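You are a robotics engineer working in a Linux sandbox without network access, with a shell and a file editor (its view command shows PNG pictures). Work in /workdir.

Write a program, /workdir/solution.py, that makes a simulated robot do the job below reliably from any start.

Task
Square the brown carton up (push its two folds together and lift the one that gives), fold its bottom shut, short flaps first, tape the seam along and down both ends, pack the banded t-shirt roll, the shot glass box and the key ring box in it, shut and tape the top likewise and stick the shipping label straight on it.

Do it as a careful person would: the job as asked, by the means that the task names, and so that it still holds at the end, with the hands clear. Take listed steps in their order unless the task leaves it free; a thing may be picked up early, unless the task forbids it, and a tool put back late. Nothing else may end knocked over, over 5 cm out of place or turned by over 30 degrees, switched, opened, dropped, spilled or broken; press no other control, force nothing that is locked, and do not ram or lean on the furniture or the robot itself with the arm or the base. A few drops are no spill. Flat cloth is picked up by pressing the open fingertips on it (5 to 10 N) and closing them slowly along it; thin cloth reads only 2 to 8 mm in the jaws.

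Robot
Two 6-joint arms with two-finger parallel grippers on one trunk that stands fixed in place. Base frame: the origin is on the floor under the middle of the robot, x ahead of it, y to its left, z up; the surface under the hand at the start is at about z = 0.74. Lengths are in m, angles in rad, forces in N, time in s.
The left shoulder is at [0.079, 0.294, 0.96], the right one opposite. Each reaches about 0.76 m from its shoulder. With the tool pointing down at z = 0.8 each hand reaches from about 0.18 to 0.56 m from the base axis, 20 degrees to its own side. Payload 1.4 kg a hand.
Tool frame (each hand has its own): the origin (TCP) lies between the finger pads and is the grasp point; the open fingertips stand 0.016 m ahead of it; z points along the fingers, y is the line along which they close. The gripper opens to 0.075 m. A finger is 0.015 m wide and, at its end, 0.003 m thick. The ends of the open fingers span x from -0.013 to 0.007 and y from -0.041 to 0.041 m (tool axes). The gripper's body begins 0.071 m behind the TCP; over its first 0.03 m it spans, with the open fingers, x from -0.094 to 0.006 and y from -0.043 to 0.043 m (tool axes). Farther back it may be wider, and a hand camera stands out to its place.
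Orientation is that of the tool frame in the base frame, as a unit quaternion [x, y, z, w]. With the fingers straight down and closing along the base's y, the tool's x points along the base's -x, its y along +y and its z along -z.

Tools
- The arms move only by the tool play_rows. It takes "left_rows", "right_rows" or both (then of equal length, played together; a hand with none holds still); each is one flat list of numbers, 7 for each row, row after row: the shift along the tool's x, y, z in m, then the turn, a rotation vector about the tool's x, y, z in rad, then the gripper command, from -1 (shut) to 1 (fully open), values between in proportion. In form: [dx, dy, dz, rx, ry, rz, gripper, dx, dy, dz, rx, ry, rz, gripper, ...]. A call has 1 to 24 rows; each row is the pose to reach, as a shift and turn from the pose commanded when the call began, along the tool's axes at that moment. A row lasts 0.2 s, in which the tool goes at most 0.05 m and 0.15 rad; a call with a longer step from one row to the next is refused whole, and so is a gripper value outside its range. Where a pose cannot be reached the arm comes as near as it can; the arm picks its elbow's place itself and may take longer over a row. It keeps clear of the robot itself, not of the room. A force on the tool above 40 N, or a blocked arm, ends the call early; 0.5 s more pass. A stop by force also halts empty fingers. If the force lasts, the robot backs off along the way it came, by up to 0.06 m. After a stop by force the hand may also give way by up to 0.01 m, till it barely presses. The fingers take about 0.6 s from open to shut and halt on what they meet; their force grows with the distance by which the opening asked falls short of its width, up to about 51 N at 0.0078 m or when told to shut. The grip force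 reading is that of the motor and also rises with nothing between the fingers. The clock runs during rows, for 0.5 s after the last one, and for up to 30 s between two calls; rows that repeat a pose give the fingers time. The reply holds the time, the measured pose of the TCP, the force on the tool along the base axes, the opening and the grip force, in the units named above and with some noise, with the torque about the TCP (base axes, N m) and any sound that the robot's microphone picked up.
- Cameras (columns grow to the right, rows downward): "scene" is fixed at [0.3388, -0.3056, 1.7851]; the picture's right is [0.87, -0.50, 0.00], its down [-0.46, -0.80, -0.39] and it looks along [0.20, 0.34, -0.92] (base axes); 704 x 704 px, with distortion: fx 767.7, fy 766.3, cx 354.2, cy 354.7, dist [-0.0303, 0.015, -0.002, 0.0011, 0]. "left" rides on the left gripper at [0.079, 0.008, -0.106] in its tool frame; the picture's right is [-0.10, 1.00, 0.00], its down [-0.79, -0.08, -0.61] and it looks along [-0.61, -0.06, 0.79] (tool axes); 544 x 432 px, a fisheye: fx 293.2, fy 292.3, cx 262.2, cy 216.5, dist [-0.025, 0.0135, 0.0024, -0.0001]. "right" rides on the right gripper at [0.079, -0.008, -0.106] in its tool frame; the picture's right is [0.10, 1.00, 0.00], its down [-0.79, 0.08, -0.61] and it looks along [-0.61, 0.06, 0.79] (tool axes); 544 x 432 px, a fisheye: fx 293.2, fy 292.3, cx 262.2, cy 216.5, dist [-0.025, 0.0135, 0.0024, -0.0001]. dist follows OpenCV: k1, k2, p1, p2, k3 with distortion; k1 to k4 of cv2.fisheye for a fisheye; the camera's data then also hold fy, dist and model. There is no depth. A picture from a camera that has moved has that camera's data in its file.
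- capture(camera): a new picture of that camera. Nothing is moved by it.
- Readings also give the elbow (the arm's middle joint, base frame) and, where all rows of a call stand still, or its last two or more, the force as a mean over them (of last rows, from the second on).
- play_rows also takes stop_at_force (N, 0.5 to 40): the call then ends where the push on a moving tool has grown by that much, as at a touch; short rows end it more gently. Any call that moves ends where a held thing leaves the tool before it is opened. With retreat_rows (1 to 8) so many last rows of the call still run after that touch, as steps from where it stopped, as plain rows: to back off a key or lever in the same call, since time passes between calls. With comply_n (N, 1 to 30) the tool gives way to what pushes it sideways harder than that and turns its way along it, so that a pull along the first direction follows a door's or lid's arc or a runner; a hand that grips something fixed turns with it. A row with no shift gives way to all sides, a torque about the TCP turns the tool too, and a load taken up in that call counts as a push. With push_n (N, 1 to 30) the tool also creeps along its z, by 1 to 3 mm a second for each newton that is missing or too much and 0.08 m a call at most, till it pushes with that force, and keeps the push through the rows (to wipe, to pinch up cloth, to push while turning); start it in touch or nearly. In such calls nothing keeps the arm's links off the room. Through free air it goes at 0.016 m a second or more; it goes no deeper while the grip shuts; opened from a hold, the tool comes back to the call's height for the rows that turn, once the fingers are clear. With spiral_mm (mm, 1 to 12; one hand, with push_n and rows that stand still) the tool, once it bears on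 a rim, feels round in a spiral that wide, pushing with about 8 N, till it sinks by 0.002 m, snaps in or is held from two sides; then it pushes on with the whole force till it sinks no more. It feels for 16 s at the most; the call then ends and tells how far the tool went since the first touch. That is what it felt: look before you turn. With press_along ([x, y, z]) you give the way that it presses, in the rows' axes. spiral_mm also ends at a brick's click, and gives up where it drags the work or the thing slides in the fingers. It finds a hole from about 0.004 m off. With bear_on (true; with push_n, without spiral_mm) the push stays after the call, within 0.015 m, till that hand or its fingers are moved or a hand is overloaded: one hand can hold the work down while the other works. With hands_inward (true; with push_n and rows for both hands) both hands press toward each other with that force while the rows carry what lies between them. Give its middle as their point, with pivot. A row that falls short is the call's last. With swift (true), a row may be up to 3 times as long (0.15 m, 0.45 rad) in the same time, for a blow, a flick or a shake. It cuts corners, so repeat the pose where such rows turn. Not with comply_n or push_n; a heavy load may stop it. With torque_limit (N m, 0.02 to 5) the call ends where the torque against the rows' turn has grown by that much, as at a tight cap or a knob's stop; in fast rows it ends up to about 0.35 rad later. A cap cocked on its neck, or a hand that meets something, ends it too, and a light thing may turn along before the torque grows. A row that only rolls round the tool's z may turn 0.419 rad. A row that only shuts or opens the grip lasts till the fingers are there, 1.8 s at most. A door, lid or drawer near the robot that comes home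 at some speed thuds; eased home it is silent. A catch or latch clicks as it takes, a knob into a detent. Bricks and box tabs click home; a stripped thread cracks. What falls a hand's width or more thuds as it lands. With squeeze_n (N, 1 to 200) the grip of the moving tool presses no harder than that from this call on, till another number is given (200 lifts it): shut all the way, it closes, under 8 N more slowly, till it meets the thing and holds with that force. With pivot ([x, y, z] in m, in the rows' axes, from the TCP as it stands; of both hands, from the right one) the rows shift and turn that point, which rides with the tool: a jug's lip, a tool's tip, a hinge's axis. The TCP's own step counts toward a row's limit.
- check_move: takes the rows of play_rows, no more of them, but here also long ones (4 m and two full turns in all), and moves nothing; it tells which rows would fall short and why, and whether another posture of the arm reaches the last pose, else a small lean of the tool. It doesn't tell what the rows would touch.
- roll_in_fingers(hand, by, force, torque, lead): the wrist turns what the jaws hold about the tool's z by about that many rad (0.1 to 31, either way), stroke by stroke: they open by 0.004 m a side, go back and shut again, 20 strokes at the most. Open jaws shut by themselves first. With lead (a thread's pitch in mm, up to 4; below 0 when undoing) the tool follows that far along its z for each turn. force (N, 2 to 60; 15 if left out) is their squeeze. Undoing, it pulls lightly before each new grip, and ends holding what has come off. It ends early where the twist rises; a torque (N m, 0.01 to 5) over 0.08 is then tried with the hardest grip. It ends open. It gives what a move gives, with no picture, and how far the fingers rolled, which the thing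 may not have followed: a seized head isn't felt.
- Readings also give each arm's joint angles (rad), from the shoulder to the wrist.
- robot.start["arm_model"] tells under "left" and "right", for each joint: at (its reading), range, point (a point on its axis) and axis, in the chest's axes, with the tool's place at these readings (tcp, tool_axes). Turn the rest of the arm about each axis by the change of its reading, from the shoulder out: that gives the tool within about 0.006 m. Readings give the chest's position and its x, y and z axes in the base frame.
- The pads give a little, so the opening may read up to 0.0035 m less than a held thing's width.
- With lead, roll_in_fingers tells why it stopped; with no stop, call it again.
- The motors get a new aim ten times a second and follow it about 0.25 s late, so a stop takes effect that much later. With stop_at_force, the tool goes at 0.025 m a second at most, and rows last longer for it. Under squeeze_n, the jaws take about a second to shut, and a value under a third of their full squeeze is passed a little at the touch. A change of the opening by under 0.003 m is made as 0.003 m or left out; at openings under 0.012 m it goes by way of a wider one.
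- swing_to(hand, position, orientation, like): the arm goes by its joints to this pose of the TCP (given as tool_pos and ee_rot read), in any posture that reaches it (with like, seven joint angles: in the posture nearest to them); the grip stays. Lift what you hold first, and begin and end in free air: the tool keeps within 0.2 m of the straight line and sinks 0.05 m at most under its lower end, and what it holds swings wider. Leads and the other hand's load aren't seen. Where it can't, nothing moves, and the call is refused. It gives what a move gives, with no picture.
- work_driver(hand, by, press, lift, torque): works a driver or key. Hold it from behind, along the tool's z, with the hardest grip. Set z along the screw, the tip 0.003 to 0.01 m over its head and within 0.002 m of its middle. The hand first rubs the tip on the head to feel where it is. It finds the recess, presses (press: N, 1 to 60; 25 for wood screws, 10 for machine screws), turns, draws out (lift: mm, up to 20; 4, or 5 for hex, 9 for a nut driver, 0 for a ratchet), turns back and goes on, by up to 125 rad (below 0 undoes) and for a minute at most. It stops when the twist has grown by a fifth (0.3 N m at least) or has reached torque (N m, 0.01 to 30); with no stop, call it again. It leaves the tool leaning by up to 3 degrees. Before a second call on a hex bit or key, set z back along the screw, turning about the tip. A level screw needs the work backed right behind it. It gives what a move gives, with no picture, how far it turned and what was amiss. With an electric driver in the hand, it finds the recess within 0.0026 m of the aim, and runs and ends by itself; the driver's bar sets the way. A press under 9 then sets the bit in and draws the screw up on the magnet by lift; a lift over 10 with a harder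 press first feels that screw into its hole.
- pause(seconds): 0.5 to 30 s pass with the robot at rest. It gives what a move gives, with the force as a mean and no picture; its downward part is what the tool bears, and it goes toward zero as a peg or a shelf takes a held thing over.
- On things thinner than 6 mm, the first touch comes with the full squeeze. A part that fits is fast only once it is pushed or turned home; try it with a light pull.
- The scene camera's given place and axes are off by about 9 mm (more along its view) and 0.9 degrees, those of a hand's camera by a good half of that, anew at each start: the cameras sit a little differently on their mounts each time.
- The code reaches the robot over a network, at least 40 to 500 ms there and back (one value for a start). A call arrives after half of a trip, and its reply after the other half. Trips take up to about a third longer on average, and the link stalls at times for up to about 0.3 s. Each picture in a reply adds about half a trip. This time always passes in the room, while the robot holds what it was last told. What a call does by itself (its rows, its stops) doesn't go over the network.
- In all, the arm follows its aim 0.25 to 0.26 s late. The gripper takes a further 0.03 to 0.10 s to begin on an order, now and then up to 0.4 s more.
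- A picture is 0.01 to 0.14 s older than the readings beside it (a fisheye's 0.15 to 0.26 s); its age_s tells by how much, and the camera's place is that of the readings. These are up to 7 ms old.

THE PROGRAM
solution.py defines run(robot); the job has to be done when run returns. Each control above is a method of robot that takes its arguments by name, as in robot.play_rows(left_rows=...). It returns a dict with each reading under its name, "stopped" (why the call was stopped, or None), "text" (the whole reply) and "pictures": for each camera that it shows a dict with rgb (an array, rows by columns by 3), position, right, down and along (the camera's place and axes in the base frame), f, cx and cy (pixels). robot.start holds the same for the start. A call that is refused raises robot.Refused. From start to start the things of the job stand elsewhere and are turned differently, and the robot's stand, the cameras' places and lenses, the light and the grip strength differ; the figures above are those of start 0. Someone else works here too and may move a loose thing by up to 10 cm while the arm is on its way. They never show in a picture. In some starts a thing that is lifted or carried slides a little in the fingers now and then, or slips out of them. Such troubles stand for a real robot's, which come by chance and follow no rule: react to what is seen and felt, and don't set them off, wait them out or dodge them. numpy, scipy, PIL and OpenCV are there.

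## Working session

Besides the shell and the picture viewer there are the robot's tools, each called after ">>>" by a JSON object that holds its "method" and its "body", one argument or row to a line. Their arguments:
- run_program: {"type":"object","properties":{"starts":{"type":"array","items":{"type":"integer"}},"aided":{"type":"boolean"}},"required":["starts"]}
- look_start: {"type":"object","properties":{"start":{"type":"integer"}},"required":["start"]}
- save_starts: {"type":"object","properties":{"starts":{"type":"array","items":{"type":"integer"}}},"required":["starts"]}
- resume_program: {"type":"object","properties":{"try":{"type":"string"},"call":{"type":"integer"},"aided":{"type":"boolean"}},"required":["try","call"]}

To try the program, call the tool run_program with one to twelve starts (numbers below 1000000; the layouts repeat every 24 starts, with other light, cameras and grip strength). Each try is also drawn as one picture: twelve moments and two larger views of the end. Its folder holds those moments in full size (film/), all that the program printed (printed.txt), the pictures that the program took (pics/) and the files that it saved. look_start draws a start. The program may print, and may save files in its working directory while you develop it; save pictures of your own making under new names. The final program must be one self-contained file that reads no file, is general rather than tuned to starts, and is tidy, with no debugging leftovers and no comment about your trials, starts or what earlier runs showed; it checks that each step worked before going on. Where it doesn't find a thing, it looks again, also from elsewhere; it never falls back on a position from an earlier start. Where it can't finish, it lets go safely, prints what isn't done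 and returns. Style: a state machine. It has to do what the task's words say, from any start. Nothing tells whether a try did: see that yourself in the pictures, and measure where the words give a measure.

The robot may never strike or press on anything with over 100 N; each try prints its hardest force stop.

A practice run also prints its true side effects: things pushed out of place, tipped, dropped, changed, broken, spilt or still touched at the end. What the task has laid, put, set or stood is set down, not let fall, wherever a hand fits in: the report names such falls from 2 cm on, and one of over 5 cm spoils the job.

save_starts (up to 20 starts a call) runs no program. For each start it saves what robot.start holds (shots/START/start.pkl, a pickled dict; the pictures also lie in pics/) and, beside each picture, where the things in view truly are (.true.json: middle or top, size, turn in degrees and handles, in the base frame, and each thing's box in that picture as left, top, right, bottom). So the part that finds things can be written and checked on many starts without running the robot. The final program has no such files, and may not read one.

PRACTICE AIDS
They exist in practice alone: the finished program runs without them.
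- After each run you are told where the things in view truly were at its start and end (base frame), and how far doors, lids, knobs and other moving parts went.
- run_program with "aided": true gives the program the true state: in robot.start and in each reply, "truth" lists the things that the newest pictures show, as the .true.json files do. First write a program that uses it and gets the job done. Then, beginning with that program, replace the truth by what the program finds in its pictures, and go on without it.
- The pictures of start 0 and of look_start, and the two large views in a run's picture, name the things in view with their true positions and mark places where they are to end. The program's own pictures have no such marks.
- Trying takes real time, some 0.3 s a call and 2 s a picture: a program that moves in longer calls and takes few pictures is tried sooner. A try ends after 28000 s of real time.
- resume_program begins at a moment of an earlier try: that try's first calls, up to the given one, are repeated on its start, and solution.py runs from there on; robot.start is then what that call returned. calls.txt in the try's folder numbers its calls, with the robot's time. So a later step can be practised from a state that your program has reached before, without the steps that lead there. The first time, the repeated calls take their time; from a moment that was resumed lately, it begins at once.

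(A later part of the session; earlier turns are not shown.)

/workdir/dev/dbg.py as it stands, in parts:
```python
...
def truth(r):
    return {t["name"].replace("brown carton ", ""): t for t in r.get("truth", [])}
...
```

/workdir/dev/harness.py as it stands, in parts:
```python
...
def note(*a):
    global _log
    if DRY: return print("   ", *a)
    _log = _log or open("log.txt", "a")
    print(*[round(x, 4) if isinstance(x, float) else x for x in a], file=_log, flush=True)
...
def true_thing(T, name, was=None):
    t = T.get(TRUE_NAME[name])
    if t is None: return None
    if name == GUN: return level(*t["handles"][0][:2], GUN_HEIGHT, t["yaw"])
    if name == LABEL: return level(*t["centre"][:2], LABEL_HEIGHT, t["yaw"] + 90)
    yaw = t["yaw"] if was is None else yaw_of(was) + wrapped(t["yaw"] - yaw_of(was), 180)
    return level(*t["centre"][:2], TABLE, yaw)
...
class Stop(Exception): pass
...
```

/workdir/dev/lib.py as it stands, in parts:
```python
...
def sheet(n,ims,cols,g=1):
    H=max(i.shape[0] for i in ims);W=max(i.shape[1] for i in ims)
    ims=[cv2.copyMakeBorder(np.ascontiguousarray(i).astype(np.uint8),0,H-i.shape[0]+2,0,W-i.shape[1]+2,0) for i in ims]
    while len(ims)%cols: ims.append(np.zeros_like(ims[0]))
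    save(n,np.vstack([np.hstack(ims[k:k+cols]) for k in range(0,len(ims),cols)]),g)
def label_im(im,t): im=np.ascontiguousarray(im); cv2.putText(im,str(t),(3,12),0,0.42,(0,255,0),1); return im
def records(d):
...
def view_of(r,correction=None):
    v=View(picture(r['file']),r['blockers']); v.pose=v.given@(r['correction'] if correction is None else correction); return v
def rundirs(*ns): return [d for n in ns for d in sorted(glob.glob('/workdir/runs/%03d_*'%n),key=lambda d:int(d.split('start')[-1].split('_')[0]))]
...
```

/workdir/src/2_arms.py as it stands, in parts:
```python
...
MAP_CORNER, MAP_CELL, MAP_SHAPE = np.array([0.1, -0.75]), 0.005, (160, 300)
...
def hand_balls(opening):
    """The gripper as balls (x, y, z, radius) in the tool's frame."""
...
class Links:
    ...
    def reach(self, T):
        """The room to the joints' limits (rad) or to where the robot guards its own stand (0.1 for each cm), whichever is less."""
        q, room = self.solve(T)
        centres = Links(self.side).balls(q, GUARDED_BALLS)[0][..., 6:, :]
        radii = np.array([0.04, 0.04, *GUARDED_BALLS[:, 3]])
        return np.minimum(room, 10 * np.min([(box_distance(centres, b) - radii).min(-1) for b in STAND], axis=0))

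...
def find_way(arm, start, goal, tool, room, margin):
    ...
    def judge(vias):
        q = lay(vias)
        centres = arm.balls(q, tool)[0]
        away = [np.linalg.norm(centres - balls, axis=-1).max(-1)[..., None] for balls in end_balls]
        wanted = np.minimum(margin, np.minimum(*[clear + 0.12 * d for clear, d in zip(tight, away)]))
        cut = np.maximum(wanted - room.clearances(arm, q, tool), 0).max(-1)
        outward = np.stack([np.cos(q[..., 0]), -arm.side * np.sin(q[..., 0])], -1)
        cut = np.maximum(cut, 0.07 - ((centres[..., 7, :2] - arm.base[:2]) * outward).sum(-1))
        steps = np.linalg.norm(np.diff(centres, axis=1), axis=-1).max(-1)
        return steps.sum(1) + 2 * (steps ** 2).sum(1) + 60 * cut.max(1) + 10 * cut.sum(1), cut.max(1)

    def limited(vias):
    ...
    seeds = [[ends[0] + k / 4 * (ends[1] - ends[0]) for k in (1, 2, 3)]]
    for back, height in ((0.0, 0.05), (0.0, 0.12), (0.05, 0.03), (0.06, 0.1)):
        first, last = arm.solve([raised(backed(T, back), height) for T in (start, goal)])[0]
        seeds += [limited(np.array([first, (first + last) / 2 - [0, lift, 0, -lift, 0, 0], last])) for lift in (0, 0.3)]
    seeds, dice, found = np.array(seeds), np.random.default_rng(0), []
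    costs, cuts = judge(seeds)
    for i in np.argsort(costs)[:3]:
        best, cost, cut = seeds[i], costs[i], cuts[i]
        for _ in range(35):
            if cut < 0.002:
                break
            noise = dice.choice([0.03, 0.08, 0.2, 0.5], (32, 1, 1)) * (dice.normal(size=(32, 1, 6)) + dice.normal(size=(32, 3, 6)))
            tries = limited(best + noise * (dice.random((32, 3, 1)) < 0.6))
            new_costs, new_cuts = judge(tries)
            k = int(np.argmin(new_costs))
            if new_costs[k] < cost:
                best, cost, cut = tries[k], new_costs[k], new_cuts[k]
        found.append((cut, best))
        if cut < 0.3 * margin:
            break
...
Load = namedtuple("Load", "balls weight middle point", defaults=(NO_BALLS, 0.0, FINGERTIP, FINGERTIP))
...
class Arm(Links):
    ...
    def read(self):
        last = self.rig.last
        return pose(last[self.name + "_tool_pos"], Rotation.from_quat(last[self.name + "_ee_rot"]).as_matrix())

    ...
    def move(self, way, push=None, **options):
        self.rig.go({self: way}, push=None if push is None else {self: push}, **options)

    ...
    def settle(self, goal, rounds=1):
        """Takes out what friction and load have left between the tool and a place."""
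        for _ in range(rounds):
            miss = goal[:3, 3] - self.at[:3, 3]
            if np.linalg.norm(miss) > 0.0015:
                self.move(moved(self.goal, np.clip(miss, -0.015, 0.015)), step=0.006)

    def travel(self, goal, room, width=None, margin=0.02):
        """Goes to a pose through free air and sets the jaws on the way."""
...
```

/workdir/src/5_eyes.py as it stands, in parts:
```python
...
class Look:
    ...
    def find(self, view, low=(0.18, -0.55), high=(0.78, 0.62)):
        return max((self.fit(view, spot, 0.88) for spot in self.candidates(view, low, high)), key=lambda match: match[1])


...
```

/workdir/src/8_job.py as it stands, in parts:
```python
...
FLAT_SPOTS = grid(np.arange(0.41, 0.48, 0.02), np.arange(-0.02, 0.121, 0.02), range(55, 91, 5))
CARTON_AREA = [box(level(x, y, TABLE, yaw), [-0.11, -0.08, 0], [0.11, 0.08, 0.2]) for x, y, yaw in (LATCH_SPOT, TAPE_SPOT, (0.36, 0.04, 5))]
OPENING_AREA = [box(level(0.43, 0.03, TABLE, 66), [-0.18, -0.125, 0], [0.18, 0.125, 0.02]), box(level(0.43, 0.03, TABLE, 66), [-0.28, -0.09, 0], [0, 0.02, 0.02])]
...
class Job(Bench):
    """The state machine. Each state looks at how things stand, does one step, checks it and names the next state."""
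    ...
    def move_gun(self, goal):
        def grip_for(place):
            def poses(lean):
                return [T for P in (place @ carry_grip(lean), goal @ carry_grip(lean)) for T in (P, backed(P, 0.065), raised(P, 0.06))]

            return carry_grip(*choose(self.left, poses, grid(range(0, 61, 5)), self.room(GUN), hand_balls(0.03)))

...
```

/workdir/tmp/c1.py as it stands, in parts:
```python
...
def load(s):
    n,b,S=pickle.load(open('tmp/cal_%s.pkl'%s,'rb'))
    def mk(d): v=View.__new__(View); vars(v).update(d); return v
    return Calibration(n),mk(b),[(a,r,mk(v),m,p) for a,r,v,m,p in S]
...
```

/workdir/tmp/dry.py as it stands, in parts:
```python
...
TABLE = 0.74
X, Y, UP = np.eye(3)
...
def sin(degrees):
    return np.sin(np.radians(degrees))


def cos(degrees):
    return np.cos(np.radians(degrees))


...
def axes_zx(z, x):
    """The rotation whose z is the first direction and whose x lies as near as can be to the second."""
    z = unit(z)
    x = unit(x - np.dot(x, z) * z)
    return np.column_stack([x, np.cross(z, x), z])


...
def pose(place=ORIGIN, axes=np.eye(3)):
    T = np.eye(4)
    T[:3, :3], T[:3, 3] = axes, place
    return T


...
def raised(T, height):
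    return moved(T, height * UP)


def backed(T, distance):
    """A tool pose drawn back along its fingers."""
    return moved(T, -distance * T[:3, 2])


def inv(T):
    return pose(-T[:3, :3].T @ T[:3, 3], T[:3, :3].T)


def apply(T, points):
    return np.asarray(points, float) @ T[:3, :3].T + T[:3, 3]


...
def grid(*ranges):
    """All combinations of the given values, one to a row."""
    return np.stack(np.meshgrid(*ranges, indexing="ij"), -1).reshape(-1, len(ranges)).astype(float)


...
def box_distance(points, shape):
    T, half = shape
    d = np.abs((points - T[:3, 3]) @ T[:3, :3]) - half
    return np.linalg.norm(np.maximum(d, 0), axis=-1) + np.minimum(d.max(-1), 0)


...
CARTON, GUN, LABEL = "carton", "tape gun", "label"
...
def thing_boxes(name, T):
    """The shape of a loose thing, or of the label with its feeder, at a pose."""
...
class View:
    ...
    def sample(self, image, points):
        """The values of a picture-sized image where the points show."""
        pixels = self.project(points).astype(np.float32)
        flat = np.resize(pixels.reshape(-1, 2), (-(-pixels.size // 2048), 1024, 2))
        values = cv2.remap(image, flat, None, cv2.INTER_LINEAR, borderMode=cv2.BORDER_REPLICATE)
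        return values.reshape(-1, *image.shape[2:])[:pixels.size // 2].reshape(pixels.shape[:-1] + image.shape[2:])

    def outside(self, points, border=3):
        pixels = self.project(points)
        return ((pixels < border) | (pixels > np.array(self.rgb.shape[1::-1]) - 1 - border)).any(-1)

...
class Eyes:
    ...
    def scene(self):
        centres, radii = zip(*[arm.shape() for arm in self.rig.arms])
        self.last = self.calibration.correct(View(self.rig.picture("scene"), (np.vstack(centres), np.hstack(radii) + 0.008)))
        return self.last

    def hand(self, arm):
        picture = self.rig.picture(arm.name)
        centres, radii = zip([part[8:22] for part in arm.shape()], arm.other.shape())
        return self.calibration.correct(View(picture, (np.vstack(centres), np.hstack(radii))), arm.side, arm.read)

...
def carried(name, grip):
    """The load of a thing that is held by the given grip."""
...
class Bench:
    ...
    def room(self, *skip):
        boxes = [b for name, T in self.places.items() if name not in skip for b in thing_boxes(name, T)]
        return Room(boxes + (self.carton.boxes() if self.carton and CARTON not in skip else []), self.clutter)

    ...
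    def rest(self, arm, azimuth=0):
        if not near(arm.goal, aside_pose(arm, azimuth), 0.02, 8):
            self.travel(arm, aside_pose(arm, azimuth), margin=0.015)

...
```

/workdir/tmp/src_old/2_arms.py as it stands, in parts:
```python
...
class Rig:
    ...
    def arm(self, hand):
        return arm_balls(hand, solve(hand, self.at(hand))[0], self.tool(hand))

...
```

```bash
cd /workdir; R=$(dev/last); cat $R/log.txt | cut -c1-200
```

```text
== prise #102 t=223
slid 0.0056
ledge 0.002 [np.float64(-0.0005724376041975621), np.float64(-0.0003015305783133915)] [-0.12   0.109  0.001]
lag [-0.007 -0.013 -0.019]
  check up #113 c [0.474 0.087 0.785] yaw 65.8 up -0.01 shear 57 flaps [0. 0. 1. 1.] 
  check prised #116 c [0.469 0.077 0.757] yaw 65.8 up -0.00 shear 80 flaps [ 0. -0. -0.  1.] 
== square_up #116 t=257
pin -0.0005
  check over #123 c [0.532 0.194 0.797] yaw 66.3 up -0.00 shear -45 flaps [ 0. -0. -0.  1.] 
  #126 scene find_carton true: c [0.507 0.137 0.818] yaw 66.2 up 0.00 shear 7 flaps [0. 0. 0. 0.]
== stand_up #126 t=284
stand (np.float64(0.0), 40, 1, 10)
  #137 scene find_carton true: c [0.366 0.063 0.866] yaw 72.5 up 1.00 shear 9 flaps [ 0.  0. -0. -2.]
== fetch_gun #137 t=316
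  #138 scene find_thing tape gun [0.629 0.329 0.769] yaw 5.3 (0.4s)
  #140 left still_there tape gun 0.46 [-39.2   0.9  -1. ]
  #141 scene still_there tape gun 0.95 [0.2 0.  0. ]
   >> #145 stopped in row 5 (left hand): the held thing left the tool; the commanded pose is now the measured one
** TROUBLE fetch_gun #145 stopped in row 5 (left hand): the held thing left the tool; the commanded pose is now the measured one ['fetch_gun:1445', 'move_gun:1441', 'set_down:1046']
  check trouble #146 c [0.365 0.063 0.866] yaw 72.4 up 1.00 shear 9 flaps [ 0.  0. -0. -2.] 
== END fetch_gun #146 t=331
```

```bash
cd /workdir; R=$(dev/last); tail -8 $R/moves.txt; grep fetch_gun runs/076*/moves.txt; python - <<'E'
exec(open('/workdir/dev/lib.py').read())
for d in rundirs(77):
    ims=[cv2.imread(f)[...,::-1] for f in sorted(glob.glob(d+'/film/*.png'))[-2:]]
    R=[r for r in records(d) if r['kind']=='view']
    ims+=[view_of(r).rgb for r in R if r['n'] in (140,)]
    sheet('a',ims,3,0.8)
E
```

```text
#134 stand_up 1424 r 5 at [440  29 974] F [0 1 1] q [ 0.6   0.55  0.    1.23  0.81  1.11 -0.5 ] gap 0.0396
#135 stand_up 1425 r 2 at [ 433   -4 1005] F [-3  0 -3] q [ 0.55  0.48  0.    1.21  0.94  1.08 -0.56] gap 0.0396
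#136 stand_up 1427 r 14 at [ 298 -302 1002] F [2 0 2] q [-0.01 -0.23  0.    1.93  1.15  1.57 -0.  ] gap 0.0396
#139 fetch_gun 1445 l 12 at [615 326 818] F [-3 -1  1] q [-0.04  0.86  0.    1.37  0.27  1.59  0.02] gap 0.0596
#142 fetch_gun 1445 l 4 at [658 329 767] F [-7  0  1] q [-0.04  1.13  0.    1.07  0.3   1.59  0.02] gap 0.0596
#143 fetch_gun 1445 l 5 at [659 330 767] F [2 0 1] q [-0.04  1.13  0.    1.06  0.3   1.59  0.02] gap 0.0218
#144 fetch_gun 1445 l 4 at [656 331 818] F [ 2  0 -6] q [-0.05  1.05  0.    1.    0.46  1.58  0.02] gap 0.0218
#145 fetch_gun 1445 l 17 at [642 316 955] F [0 0 2] q [-0.    1.    0.    0.53  1.03  1.74  0.33] gap 0.0
#141 fetch_gun 1442 l 12 at [619 326 818] F [-1  0  0] q [-0.04  0.94  0.    1.18  0.48  1.59  0.02] gap 0.0596
#144 fetch_gun 1442 l 4 at [656 328 766] F [-10   0   1] q [-0.04  1.21  0.    0.87  0.52  1.59  0.02] gap 0.0596
#145 fetch_gun 1442 l 5 at [656 328 766] F [-4 -1  0] q [-0.04  1.21  0.    0.87  0.52  1.59  0.02] gap 0.0218
#146 fetch_gun 1442 l 4 at [669 328 839] F [-9  0 -5] q [-0.04  1.13  0.    0.74  0.66  1.58  0.02] gap 0.0217
#147 fetch_gun 1442 l 17 at [554 294 839] F [-10   2  -2] q [0.15 0.96 0.   1.01 1.14 2.24 1.53] gap 0.0217
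#148 fetch_gun 1442 l 4 at [557 295 799] F [-6  0  3] q [0.15 1.03 0.   1.06 1.03 2.27 1.54] gap 0.0217
#149 fetch_gun 1442 l 2 at [556 292 790] F [ 6 -3  4] q [0.15 1.04 0.   1.06 1.02 2.24 1.52] gap 0.0217
#150 fetch_gun 1442 l 5 at [544 285 770] F [0 0 1] q [0.15 1.07 0.   1.08 1.02 2.18 1.52] gap 0.0598
#151 fetch_gun 1442 l 2 at [532 249 813] F [0 0 0] q [0.22 1.02 0.   0.98 1.24 2.17 1.61] gap 0.0598
```

View /workdir/tmp/a.png

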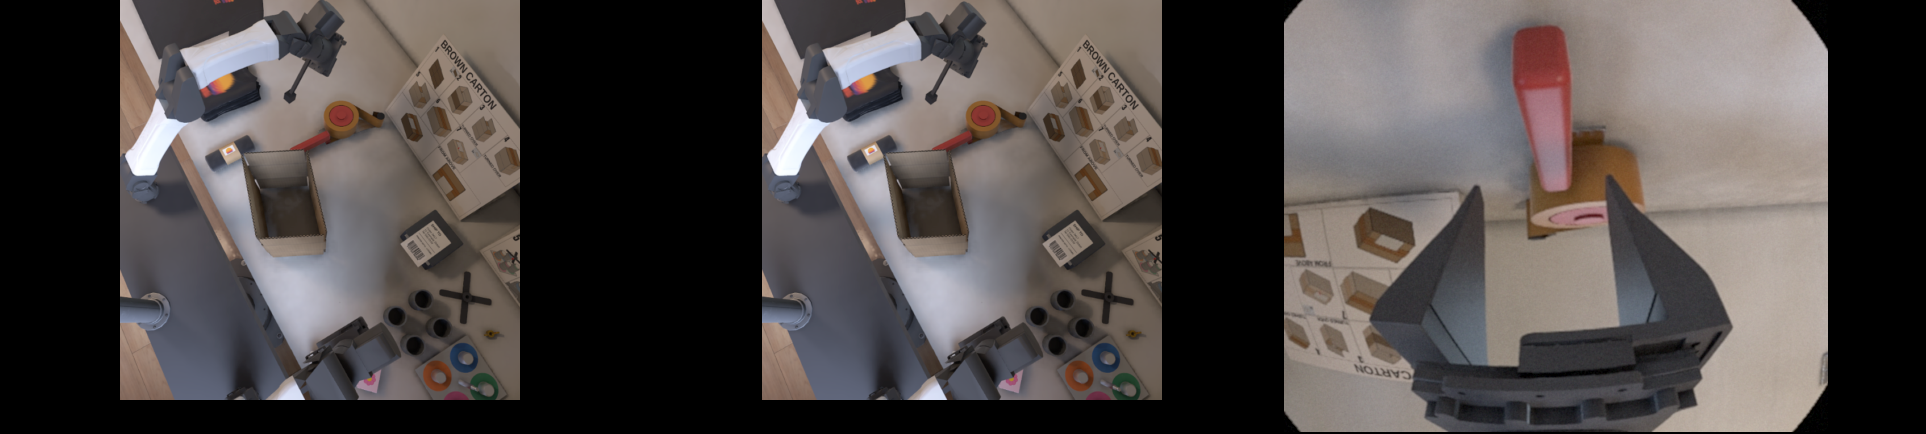

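```bash
cd /workdir; cat > x/a2.py <<'E'
def _exp(self):
    left = self.left
    for flip, lean, x, z in ((1, 0, 0.045, -0.004), (1, 0, 0.02, -0.004), (1, 0, 0.0, -0.004), (1, 0, 0.02, -0.010), (1, 0, 0.0, -0.010), (1, 20, 0.02, -0.008),
                             (-1, 35, 0.03, -0.004), (-1, 35, 0.01, -0.004), (-1, 35, 0.01, -0.010), (-1, 55, 0.03, -0.004), (-1, 55, 0.03, -0.010), (-1, 55, 0.01, -0.010), (-1, 15, 0.01, -0.010)):
        self.rest(left, 20)
        P = true_thing(self.eyes.scene().truth, GUN) or self.find(GUN); self.places[GUN] = P
        grip = pose([x, 0, z], axes_zx([sin(lean), 0, -cos(lean)], flip * X))
        if left.reach([P @ grip, raised(P @ grip, 0.06)]).min() < 0.02: note("skip", flip, lean); continue
        self.travel(left, backed(P @ grip, 0.065), 0.06)
        left.move(P @ grip, step=0.02); left.settle(P @ grip, 2); left.grip(0); A = left.at; g = inv(P) @ A
        left.load = carried(GUN, g)
        left.move(raised(left.goal, 0.06), step=0.02, hold=8)
        out = []
        for k in range(2):
            T = self.eyes.hand(left).truth; t = T.get("red tape gun") or self.eyes.scene().truth.get("red tape gun")
            if t:
                N = left.at @ inv(g); d = apply(inv(N), t["centre"]) - apply(inv(N), t["handles"][0])
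                out += ["pivot %.1f" % np.degrees(np.arctan2(d[2], d[0])), (1000 * apply(inv(N), t["handles"][0])).round(), "tool pitch %.1f" % np.degrees(np.arcsin(N[2, 0]))]
            if k == 0: G = left.goal; left.move([raised(G, 0.04), raised(G, -0.0), raised(G, 0.04), G], hold=2)
        note(flip, lean, x, z, "got", (1000 * g[:3, 3]).round(), *out)
        left.move(raised(A, 0.003), step=0.015); left.load = Load(); left.move(A, hold=1); left.grip(0.06); left.move(backed(A, 0.065))
    raise Stop()
Job.close = _exp
E
dev/build 76:151 MAX_TROUBLES=0 x/a2.py
```

```text
resume 076_start14 call 151 ck_0151_close.pkl
```

>>> {"method": "resume_program", "body": {
  "try": "076_start14",
  "call": 151,
  "aided": true
}}

```text
start 14: the program ran to its end; ended at 737 s after 183 calls; force stops 0; side effects: carton left bottom is still touched; carton front bottom is still touched; picture: runs/078_start14/film.png
truly, at the start (base frame, m): banded t-shirt roll middle [0.453, 0.375, 0.76], turned 15.0 degrees; brown carton inside top [0.418, 0.173, 0.818], turned -88.0 degrees; shot glass box middle [0.525, -0.192, 0.762], turned -73.0 degrees; key ring box middle [0.381, -0.274, 0.753], turned 40.0 degrees; shipping label middle [0.641, -0.197, 0.815], turned -86.0 degrees; brown carton left bottom flap middle [0.377, 0.202, 0.748], turned to 0.0 degrees (shut 90.0, open 0.0); brown carton front bottom flap middle [0.374, 0.172, 0.742], turned to 0.0 degrees (shut 90.0, open 0.0); brown carton left wall middle [0.462, 0.205, 0.748], turned to 2.0 degrees (shut 90.0, open 0.0); silicone wrap middle [0.472, -0.398, 0.772], turned -90.0 degrees; silicone wrap middle [0.472, -0.315, 0.772], turned -90.0 degrees; brown carton back bottom flap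 middle [0.38, 0.022, 0.751], turned to 0.0 degrees (shut 90.0, open 0.0); brown carton left top flap middle [0.547, 0.208, 0.748], turned to 0.0 degrees (shut 90.0, open 0.0); brown carton front top flap middle [0.552, 0.178, 0.742], turned to 0.0 degrees (shut 90.0, open 0.0); brown carton right bottom flap middle [0.385, -0.008, 0.744], turned to -0.0 degrees (shut 90.0, open 0.0); brown carton back wall middle [0.468, 0.025, 0.751], turned to 178.0 degrees (shut 90.0, open 0.0); silicone wrap middle [0.555, -0.398, 0.772], turned -90.0 degrees
truly, at the end (base frame, m): brown carton middle [0.343, 0.09, 0.902], turned -118.0 degrees; banded t-shirt roll middle [0.307, 0.339, 0.76], turned 0.0 degrees; shot glass box middle [0.263, -0.32, 0.762], turned 150.0 degrees; key ring box middle [0.345, -0.398, 0.753], turned 45.0 degrees; shipping label middle [0.641, -0.197, 0.815], turned -86.0 degrees; brown carton left wall middle [0.444, 0.117, 0.828], turned to 86.5 degrees (shut 90.0, open 0.0); brown carton left bottom flap middle [0.441, 0.113, 0.856], turned to 141.2 degrees (shut 90.0, open 0.0); brown carton back bottom flap middle [0.505, 0.06, 0.965], turned to 0.8 degrees (shut 90.0, open 0.0); brown carton front bottom flap middle [0.387, 0.134, 0.963], turned to 20.7 degrees (shut 90.0, open 0.0); red tape gun middle [0.519, 0.361, 0.769], turned 65.0 degrees; brown carton left top flap middle [0.411, 0.067, 0.767], turned to 2.2 degrees (shut 90.0, open 0.0); brown carton back wall middle [0.473, 0.008, 0.901], turned to 93.5 degrees (shut 90.0, open 0.0); brown carton right top flap middle [0.34, -0.069, 0.915], turned to -0.7 degrees (shut 90.0, open 0.0); brown carton back top flap middle [0.437, -0.042, 0.838], turned to 4.9 degrees (shut 90.0,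 open 0.0); brown carton right bottom flap middle [0.403, 0.03, 1.037], turned to 0.0 degrees (shut 90.0, open 0.0); brown carton front top flap middle [0.31, 0.038, 0.838], turned to 0.7 degrees (shut 90.0, open 0.0)
truly, parts that move: brown carton left bottom flap turns from 90 (shut) to 0 (open) degrees: 0 at the start, -0.8 to 142.2 on the way, 141.2 at the end; brown carton front bottom flap turns from 90 (shut) to 0 (open) degrees: 0 at the start, -0.1 to 20.7 on the way, 20.7 at the end; brown carton left wall turns from 90 (shut) to 0 (open) degrees: 2 at the start, 2 to 135 on the way, 86.5 at the end; brown carton back bottom flap turns from 90 (shut) to 0 (open) degrees: 0 at the start, -7.3 to 2.2 on the way, 0.8 at the end; brown carton left top flap turns from 90 (shut) to 0 (open) degrees: 0 at the start, 0 to 2.2 on the way, 2.2 at the end; brown carton front top flap turns from 90 (shut) to 0 (open) degrees: 0 at the start, 0 to 1.2 on the way, 0.7 at the end; brown carton right bottom flap turns from 90 (shut) to 0 (open) degrees: -0 at the start, -0.1 to 0.1 on the way, 0 at the end; brown carton back wall turns from 90 (shut) to 0 (open) degrees: 178 at the start, 45 to 178 on the way, 93.5 at the end
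```

```bash
cd /workdir; R=$(dev/last); cat $R/log.txt | cut -c1-200
```

```text
== close #151 t=349
  #154 scene find_thing tape gun [0.532 0.263 0.769] yaw 79.2 (0.4s)
1 0 0.045 -0.004 got [45. -0. -8.] pivot -0.2 [-2.  0. -1.] tool pitch 0.1 pivot -0.7 [-2.  0. -1.] tool pitch 0.2
  #169 scene find_thing tape gun [0.527 0.261 0.769] yaw 78.0 (0.4s)
1 0 0.02 -0.004 got [20. -1. -7.] pivot -0.8 [-3. -1. -1.] tool pitch 0.1 pivot -0.7 [-3. -1. -1.] tool pitch 0.2
  #185 scene find_thing tape gun [0.524 0.259 0.769] yaw 76.8 (0.4s)
1 0 0.0 -0.004 got [ 0. -0. -5.] pivot -1.6 [-2. -0. -1.] tool pitch 0.2 pivot -1.5 [-3.  0. -1.] tool pitch 0.2
  #200 scene find_thing tape gun [0.521 0.26  0.769] yaw 75.2 (0.4s)
1 0 0.02 -0.01 got [ 20.  -1. -10.] pivot -1.5 [-3. -0. -0.] tool pitch 0.2 pivot -0.8 [-5. -1. -1.] tool pitch 0.2
  #215 scene find_thing tape gun [0.518 0.26  0.769] yaw 73.8 (0.4s)
1 0 0.0 -0.01 got [ -0.   1. -13.] pivot -3.9 [-4.  1. -1.] tool pitch 0.2 pivot -5.6 [-3.  2. -1.] tool pitch 0.2
  #231 scene find_thing tape gun [0.515 0.265 0.769] yaw 72.0 (0.4s)
   >> #233 the left forearm leant on something, up to 14 N
1 20 0.02 -0.008 got [21.  1. -8.] pivot -0.9 [-3.  1. -0.] tool pitch 0.2 pivot -0.8 [-1.  2. -0.] tool pitch 0.4
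  #247 scene find_thing tape gun [0.513 0.267 0.769] yaw 71.0 (0.4s)
-1 35 0.03 -0.004 got [30. -0. -4.] pivot -0.6 [-3.  1. -1.] tool pitch -0.1 pivot -0.4 [-2.  1. -1.] tool pitch -0.2
  #264 scene find_thing tape gun [0.508 0.269 0.769] yaw 70.0 (0.3s)
-1 35 0.01 -0.004 got [10.  0. -6.] pivot -0.7 [-3.  1. -1.] tool pitch 0.0 pivot -0.6 [-2.  1. -0.] tool pitch 0.1
  #281 scene find_thing tape gun [0.503 0.269 0.769] yaw 68.8 (0.4s)
-1 35 0.01 -0.01 got [ 10.   0. -11.] pivot -0.8 [-2.  1. -1.] tool pitch 0.1 pivot -0.3 [-3.  1. -1.] tool pitch -0.2
  #298 scene find_thing tape gun [0.5   0.27  0.769] yaw 67.8 (0.4s)
-1 55 0.03 -0.004 got [30.  1. -5.] pivot -0.7 [-2.  3. -0.] tool pitch 0.0 pivot -0.4 [-1.  2. -0.] tool pitch -0.2
  #314 scene find_thing tape gun [0.496 0.271 0.769] yaw 66.5 (0.7s)
-1 55 0.03 -0.01 got [ 30.  -0. -10.] pivot -0.7 [-3.  2. -0.] tool pitch 0.1 pivot -0.6 [-3.  1. -1.] tool pitch 0.1
  #331 scene find_thing tape gun [0.493 0.272 0.769] yaw 65.2 (0.4s)
   >> #333 the left forearm leant on something, up to 42 N
   >> #333 stopped in row 17 (left hand): the arm was blocked (forearm on something outside); the commanded pose is now the measured one
** TROUBLE close #333 stopped in row 17 (left hand): the arm was blocked (forearm on something outside); the commanded pose is now the measured one ['_exp:1963', 'travel:956', 'travel:424']
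  check trouble #334 c [0.408 0.049 0.902] yaw 62.4 up 0.72 shear 4 flaps [141.  21.   0.   1.] 
== END close #334 t=736
```

```bash
cd /workdir; cat > dev/cmap <<'E'
#!/usr/bin/env python3
import sys
exec(open('/workdir/dev/lib.py').read())
ims=[]
for d in rundirs(*map(int,sys.argv[1:])):
    f=sorted(glob.glob(d+'/ck_*_park.pkl'))
    if not f: continue
    ck=pickle.load(open(f[0],'rb')); c=ck['job']['clutter'].astype(float)
    r=[r for r in records(d) if r['kind']=='find_flat' and r['state']=='survey'][0]; v=view_of(r)
    cells=grid(*[c0+MAP_CELL*np.arange(n) for c0,n in zip(MAP_CORNER,MAP_SHAPE)],[TABLE])
    im=v.sample(v.rgb,cells).reshape(*MAP_SHAPE,3).astype(float); im[v.outside(cells).reshape(MAP_SHAPE)]=60
    im[c==0]=im[c==0]*0.6+[100,0,0]
    for b in thing_boxes(GUN,ck['job']['gun_stand']):
        im[(box_distance(cells+0.01*UP,b)<0).reshape(MAP_SHAPE)]+=[0,60,0]
    ims.append(label_im(cv2.resize(np.clip(im,0,255)[::-1,::-1].astype(np.uint8),None,fx=1.6,fy=1.6),d.split('_')[-1]))
sheet('a',ims,3,0.8)
E
chmod +x dev/cmap; dev/cmap 71
```

```text
(no output)
```

View /workdir/tmp/a.png

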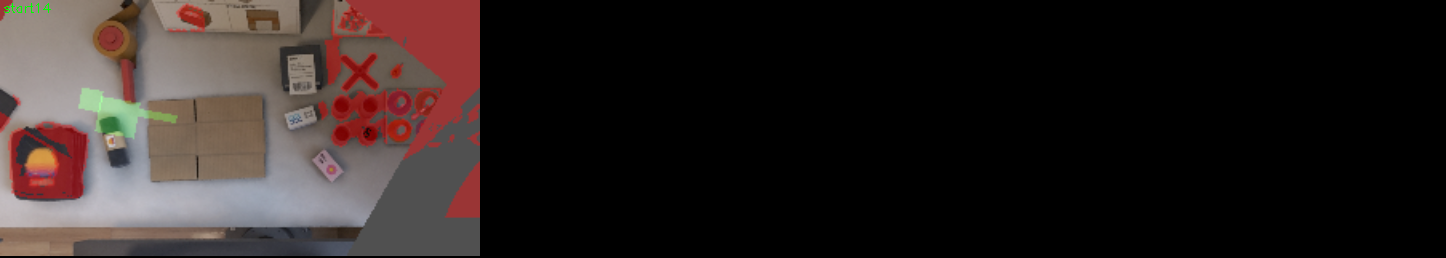

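```bash
cd /workdir; python - <<'E'
p='src/2_arms.py'; s=open(p).read()
s=s.replace('''        return steps.sum(1) + 2 * (steps ** 2).sum(1) + 60 * cut.max(1) + 10 * cut.sum(1), cut.max(1)
''','''        carried_high = 3 * (arm.load.weight > 0) * centres[..., -1, 2].max(1)
        return steps.sum(1) + 2 * (steps ** 2).sum(1) + carried_high + 60 * cut.max(1) + 10 * cut.sum(1), cut.max(1)
''')
s=s.replace('''        for _ in range(35):
            if cut < 0.002:
                break
''','''        for rounds in range(35):
            if cut < 0.002 and (i == 0 or rounds > 10):
                break
''')
open(p,'w').write(s)
p='src/8_job.py'; s=open(p).read()
s=s.replace("[0.11, 0.08, 0.2])","[0.11, 0.08, 0.25])")
s=s.replace("grid(range(0, 61, 5)), self.room(GUN), hand_balls(0.03)))","grid(range(0, 61, 5)), self.room(GUN), hand_balls(0.03), lambda lean: 0.002 * lean))")
open(p,'w').write(s)
E
dev/build 77:137 MAX_TROUBLES=0
```

```text
resume 077_start14 call 137 ck_0137_fetch_gun.pkl
```

>>> {"method": "resume_program", "body": {
  "try": "077_start14",
  "call": 137,
  "aided": true
}}

```text
start 14: the program ran to its end; ended at 507 s after 87 calls; force stops 0; side effects: carton back bottom is still touched; carton front bottom is still touched; picture: runs/079_start14/film.png
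truly, at the start (base frame, m): banded t-shirt roll middle [0.453, 0.375, 0.76], turned 15.0 degrees; brown carton inside top [0.418, 0.173, 0.818], turned -88.0 degrees; shot glass box middle [0.525, -0.192, 0.762], turned -73.0 degrees; key ring box middle [0.381, -0.274, 0.753], turned 40.0 degrees; shipping label middle [0.641, -0.197, 0.815], turned -86.0 degrees; brown carton left bottom flap middle [0.377, 0.202, 0.748], turned to 0.0 degrees (shut 90.0, open 0.0); brown carton front bottom flap middle [0.374, 0.172, 0.742], turned to 0.0 degrees (shut 90.0, open 0.0); brown carton left wall middle [0.462, 0.205, 0.748], turned to 2.0 degrees (shut 90.0, open 0.0); silicone wrap middle [0.472, -0.398, 0.772], turned -90.0 degrees; silicone wrap middle [0.472, -0.315, 0.772], turned -90.0 degrees; brown carton back bottom flap middle [0.38, 0.022, 0.751], turned to 0.0 degrees (shut 90.0, open 0.0); brown carton left top flap middle [0.547, 0.208, 0.748], turned to 0.0 degrees (shut 90.0, open 0.0); brown carton front top flap middle [0.552, 0.178, 0.742], turned to 0.0 degrees (shut 90.0, open 0.0); brown carton right bottom flap middle [0.385, -0.008, 0.744], turned to -0.0 degrees (shut 90.0, open 0.0); brown carton back wall middle [0.468, 0.025, 0.751], turned to 178.0 degrees (shut 90.0, open 0.0); silicone wrap middle [0.555, -0.398, 0.772], turned -90.0 degrees
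truly, at the end (base frame, m): brown carton middle [0.385, 0.062, 0.863], turned -145.0 degrees; banded t-shirt roll middle [0.307, 0.339, 0.76], turned 0.0 degrees; shot glass box middle [0.263, -0.32, 0.762], turned 150.0 degrees; key ring box middle [0.345, -0.398, 0.753], turned 45.0 degrees; shipping label middle [0.641, -0.197, 0.815], turned -86.0 degrees; brown carton back bottom flap middle [0.45, -0.043, 0.942], turned to 48.6 degrees (shut 90.0, open 0.0); brown carton front bottom flap middle [0.405, 0.034, 0.927], turned to 71.0 degrees (shut 90.0, open 0.0); brown carton back wall middle [0.467, -0.068, 0.866], turned to 92.6 degrees (shut 90.0, open 0.0); brown carton right bottom flap middle [0.37, -0.042, 0.912], turned to 88.7 degrees (shut 90.0, open 0.0); brown carton right wall middle [0.339, -0.064, 0.865], turned to 87.4 degrees (shut 90.0, open 0.0); brown carton back top flap middle [0.467, -0.067, 0.778], turned to 3.7 degrees (shut 90.0, open 0.0); brown carton front top flap middle [0.379, 0.071, 0.776], turned to -20.3 degrees (shut 90.0, open 0.0); brown carton right top flap middle [0.339, -0.065, 0.78], turned to 0.0 degrees (shut 90.0, open 0.0); label feeder middle [0.667, -0.195, 0.777], turned -86.0 degrees; silicone wrap middle [0.472, -0.315, 0.772], turned -90.0 degrees; red tape gun middle [0.536, 0.349, 0.769], turned 80.0 degrees
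truly, parts that move: brown carton left bottom flap turns from 90 (shut) to 0 (open) degrees: 0 at the start, 0 to 95.5 on the way, 89.2 at the end; brown carton front bottom flap turns from 90 (shut) to 0 (open) degrees: 0 at the start, -4.6 to 90 on the way, 71 at the end; brown carton left wall turns from 90 (shut) to 0 (open) degrees: 2 at the start, 2 to 135 on the way, 87.4 at the end; brown carton back bottom flap turns from 90 (shut) to 0 (open) degrees: 0 at the start, -7.4 to 48.6 on the way, 48.6 at the end; brown carton left top flap turns from 90 (shut) to 0 (open) degrees: 0 at the start, 0 to 0 on the way, 0 at the end; brown carton front top flap turns from 90 (shut) to 0 (open) degrees: 0 at the start, -20.3 to 1.2 on the way, -20.3 at the end; brown carton right bottom flap turns from 90 (shut) to 0 (open) degrees: -0 at the start, -0.5 to 90.4 on the way, 88.7 at the end; brown carton back wall turns from 90 (shut) to 0 (open) degrees: 178 at the start, 45 to 178 on the way, 92.6 at the end
```

```bash
cd /workdir; R=$(dev/last); cat $R/log.txt | cut -c1-200
```

```text
== fetch_gun #137 t=316
  #138 scene find_thing tape gun [0.629 0.329 0.769] yaw 5.3 (0.4s)
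  #140 left still_there tape gun 0.46 [-41.3   0.8  -1. ]
  #141 scene still_there tape gun 0.95 [0.2 0.  0. ]
== close #149 t=341
  #151 scene find_carton true: c [0.366 0.063 0.866] yaw 72.5 up 1.00 shear 9 flaps [ 0.  0. -0. -2.]
  #152 scene find_carton true: c [0.366 0.063 0.866] yaw 72.5 up 1.00 shear 9 flaps [ 0.  0. -0. -2.]
== fold_short #152 t=346
fold left 0 (np.float64(0.0), -20, -1)
  #161 scene find_carton true: c [0.361 0.062 0.866] yaw 70.1 up 1.00 shear 7 flaps [23. -2. -0. -1.]
fold left 2 (np.float64(-0.03), 20, 1)
  #170 scene find_carton true: c [0.364 0.063 0.866] yaw 69.2 up 1.00 shear 6 flaps [23. -1. 22. -2.]
  check swept #174 c [0.366 0.064 0.866] yaw 69.0 up 1.00 shear 3 flaps [96. -2. 90. -2.] 
  #177 scene find_carton true: c [0.366 0.065 0.866] yaw 69.0 up 1.00 shear 3 flaps [51. -2. 48. -2.]
  #178 scene find_carton true: c [0.366 0.065 0.866] yaw 69.0 up 1.00 shear 3 flaps [51. -2. 48. -2.]
== latch #178 t=405
  check skid #181 c [0.373 0.078 0.866] yaw 69.5 up 1.00 shear 3 flaps [94. -2. 85. -1.] 
  check bent #186 c [0.37  0.082 0.868] yaw 69.5 up 1.00 shear 2 flaps [93. 68. 87. -1.] 
  check finger #190 c [0.372 0.079 0.867] yaw 69.2 up 1.00 shear 3 flaps [89. 70. 88. -1.] 
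  check pressed #194 c [0.371 0.08  0.866] yaw 69.2 up 1.00 shear 3 flaps [90. 90. 90. -1.] 
  #198 scene find_carton true: c [0.372 0.079 0.866] yaw 69.1 up 1.00 shear 2 flaps [89. 45. 84. -1.]
  #199 scene find_carton true: c [0.372 0.079 0.866] yaw 69.1 up 1.00 shear 2 flaps [89. 45. 84. -1.]
== shut_long #199 t=453
  #200 scene find_thing tape gun [0.531 0.257 0.769] yaw 79.2 (0.5s)
  #201 scene find_carton true: c [0.372 0.079 0.866] yaw 69.1 up 1.00 shear 2 flaps [89. 45. 84. -1.]
fold right 3 (np.float64(0.0), 40, 1)
  #212 scene find_carton true: c [ 0.423 -0.007  0.865] yaw 25.5 up 1.00 shear 0 flaps [89. 39. 86. 20.]
  check shut #218 c [0.424 0.002 0.865] yaw 32.1 up 1.00 shear 1 flaps [90. 90. 90. 41.] 
  #222 scene find_carton true: c [ 0.426 -0.003  0.865] yaw 34.8 up 1.00 shear 3 flaps [89. 71. 89. 48.]
  #223 scene find_carton true: c [ 0.426 -0.003  0.865] yaw 34.8 up 1.00 shear 3 flaps [89. 71. 89. 49.]
** TROUBLE shut_long #223 a long flap is not down ['shut_long:1590']
  check trouble #224 c [ 0.426 -0.003  0.865] yaw 34.8 up 1.00 shear 3 flaps [89. 71. 89. 49.] 
== END shut_long #224 t=505
```

```bash
cd /workdir; ls; ls src dev x; wc -l src/*; cat dev/build
```

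```text
__pycache__
dev
pics
runs
shots
solution.py
src
start0
tmp
x
dev:
build
cam.py
cmap
crop.py
dbg.py
dry
dryall
dryrun
e1.py
e10.py
e11.py
e12.py
e13.py
e14.py
e15.py
e16.py
e17.py
e18.py
e19.py
e2.py
e20.py
e21.py
e22.py
e23.py
e24.py
e25.py
e26.py
e27.py
e28.py
e29.py
e3.py
e30.py
e31.py
e32.py
e33.py
e34.py
e35.py
e36.py
e37.py
e38.py
e39.py
e4.py
e40.py
e41.py
e42.py
e43.py
e44.py
e5.py
e6.py
e7.py
e8.py
e9.py
flaps.py
gun.py
harness.py
kin.py
last
lib.py
mk.sh
mont.py
off.py
pic
plan.py
rig.py
show
steps.py
x_arm.py

src:
1_geometry.py
2_arms.py
3_things.py
4_camera.py
5_eyes.py
6_calibration.py
7_bench.py
8_job.py

x:
a1.py
a2.py
  138 src/1_geometry.py
  351 src/2_arms.py
   91 src/3_things.py
   73 src/4_camera.py
  135 src/5_eyes.py
  128 src/6_calibration.py
  175 src/7_bench.py
  680 src/8_job.py
 1771 total
#!/usr/bin/env python3
# build [run:call] [NAME=value ...]   -> dev solution.py
import sys,glob,base64,py_compile
s="".join(open(f).read() for f in sorted(glob.glob('/workdir/src/*.py')))+open('/workdir/dev/harness.py').read()
for a in sys.argv[1:]:
    if '=' in a: s+=a+"\n"
    elif a.endswith('.py'): s+=open(a).read()
    else:
        r,n=a.split(':'); f=glob.glob('/workdir/runs/%03d_*/ck_%04d_*.pkl'%(int(r),int(n)))[0]
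        s+='RESUME = %r\n'%base64.b64encode(open(f,'rb').read()).decode(); print('resume',f.split('/')[-2],'call',int(n),f.split('/')[-1])
open('/workdir/solution.py','w').write(s); py_compile.compile('/workdir/solution.py',doraise=True)
```

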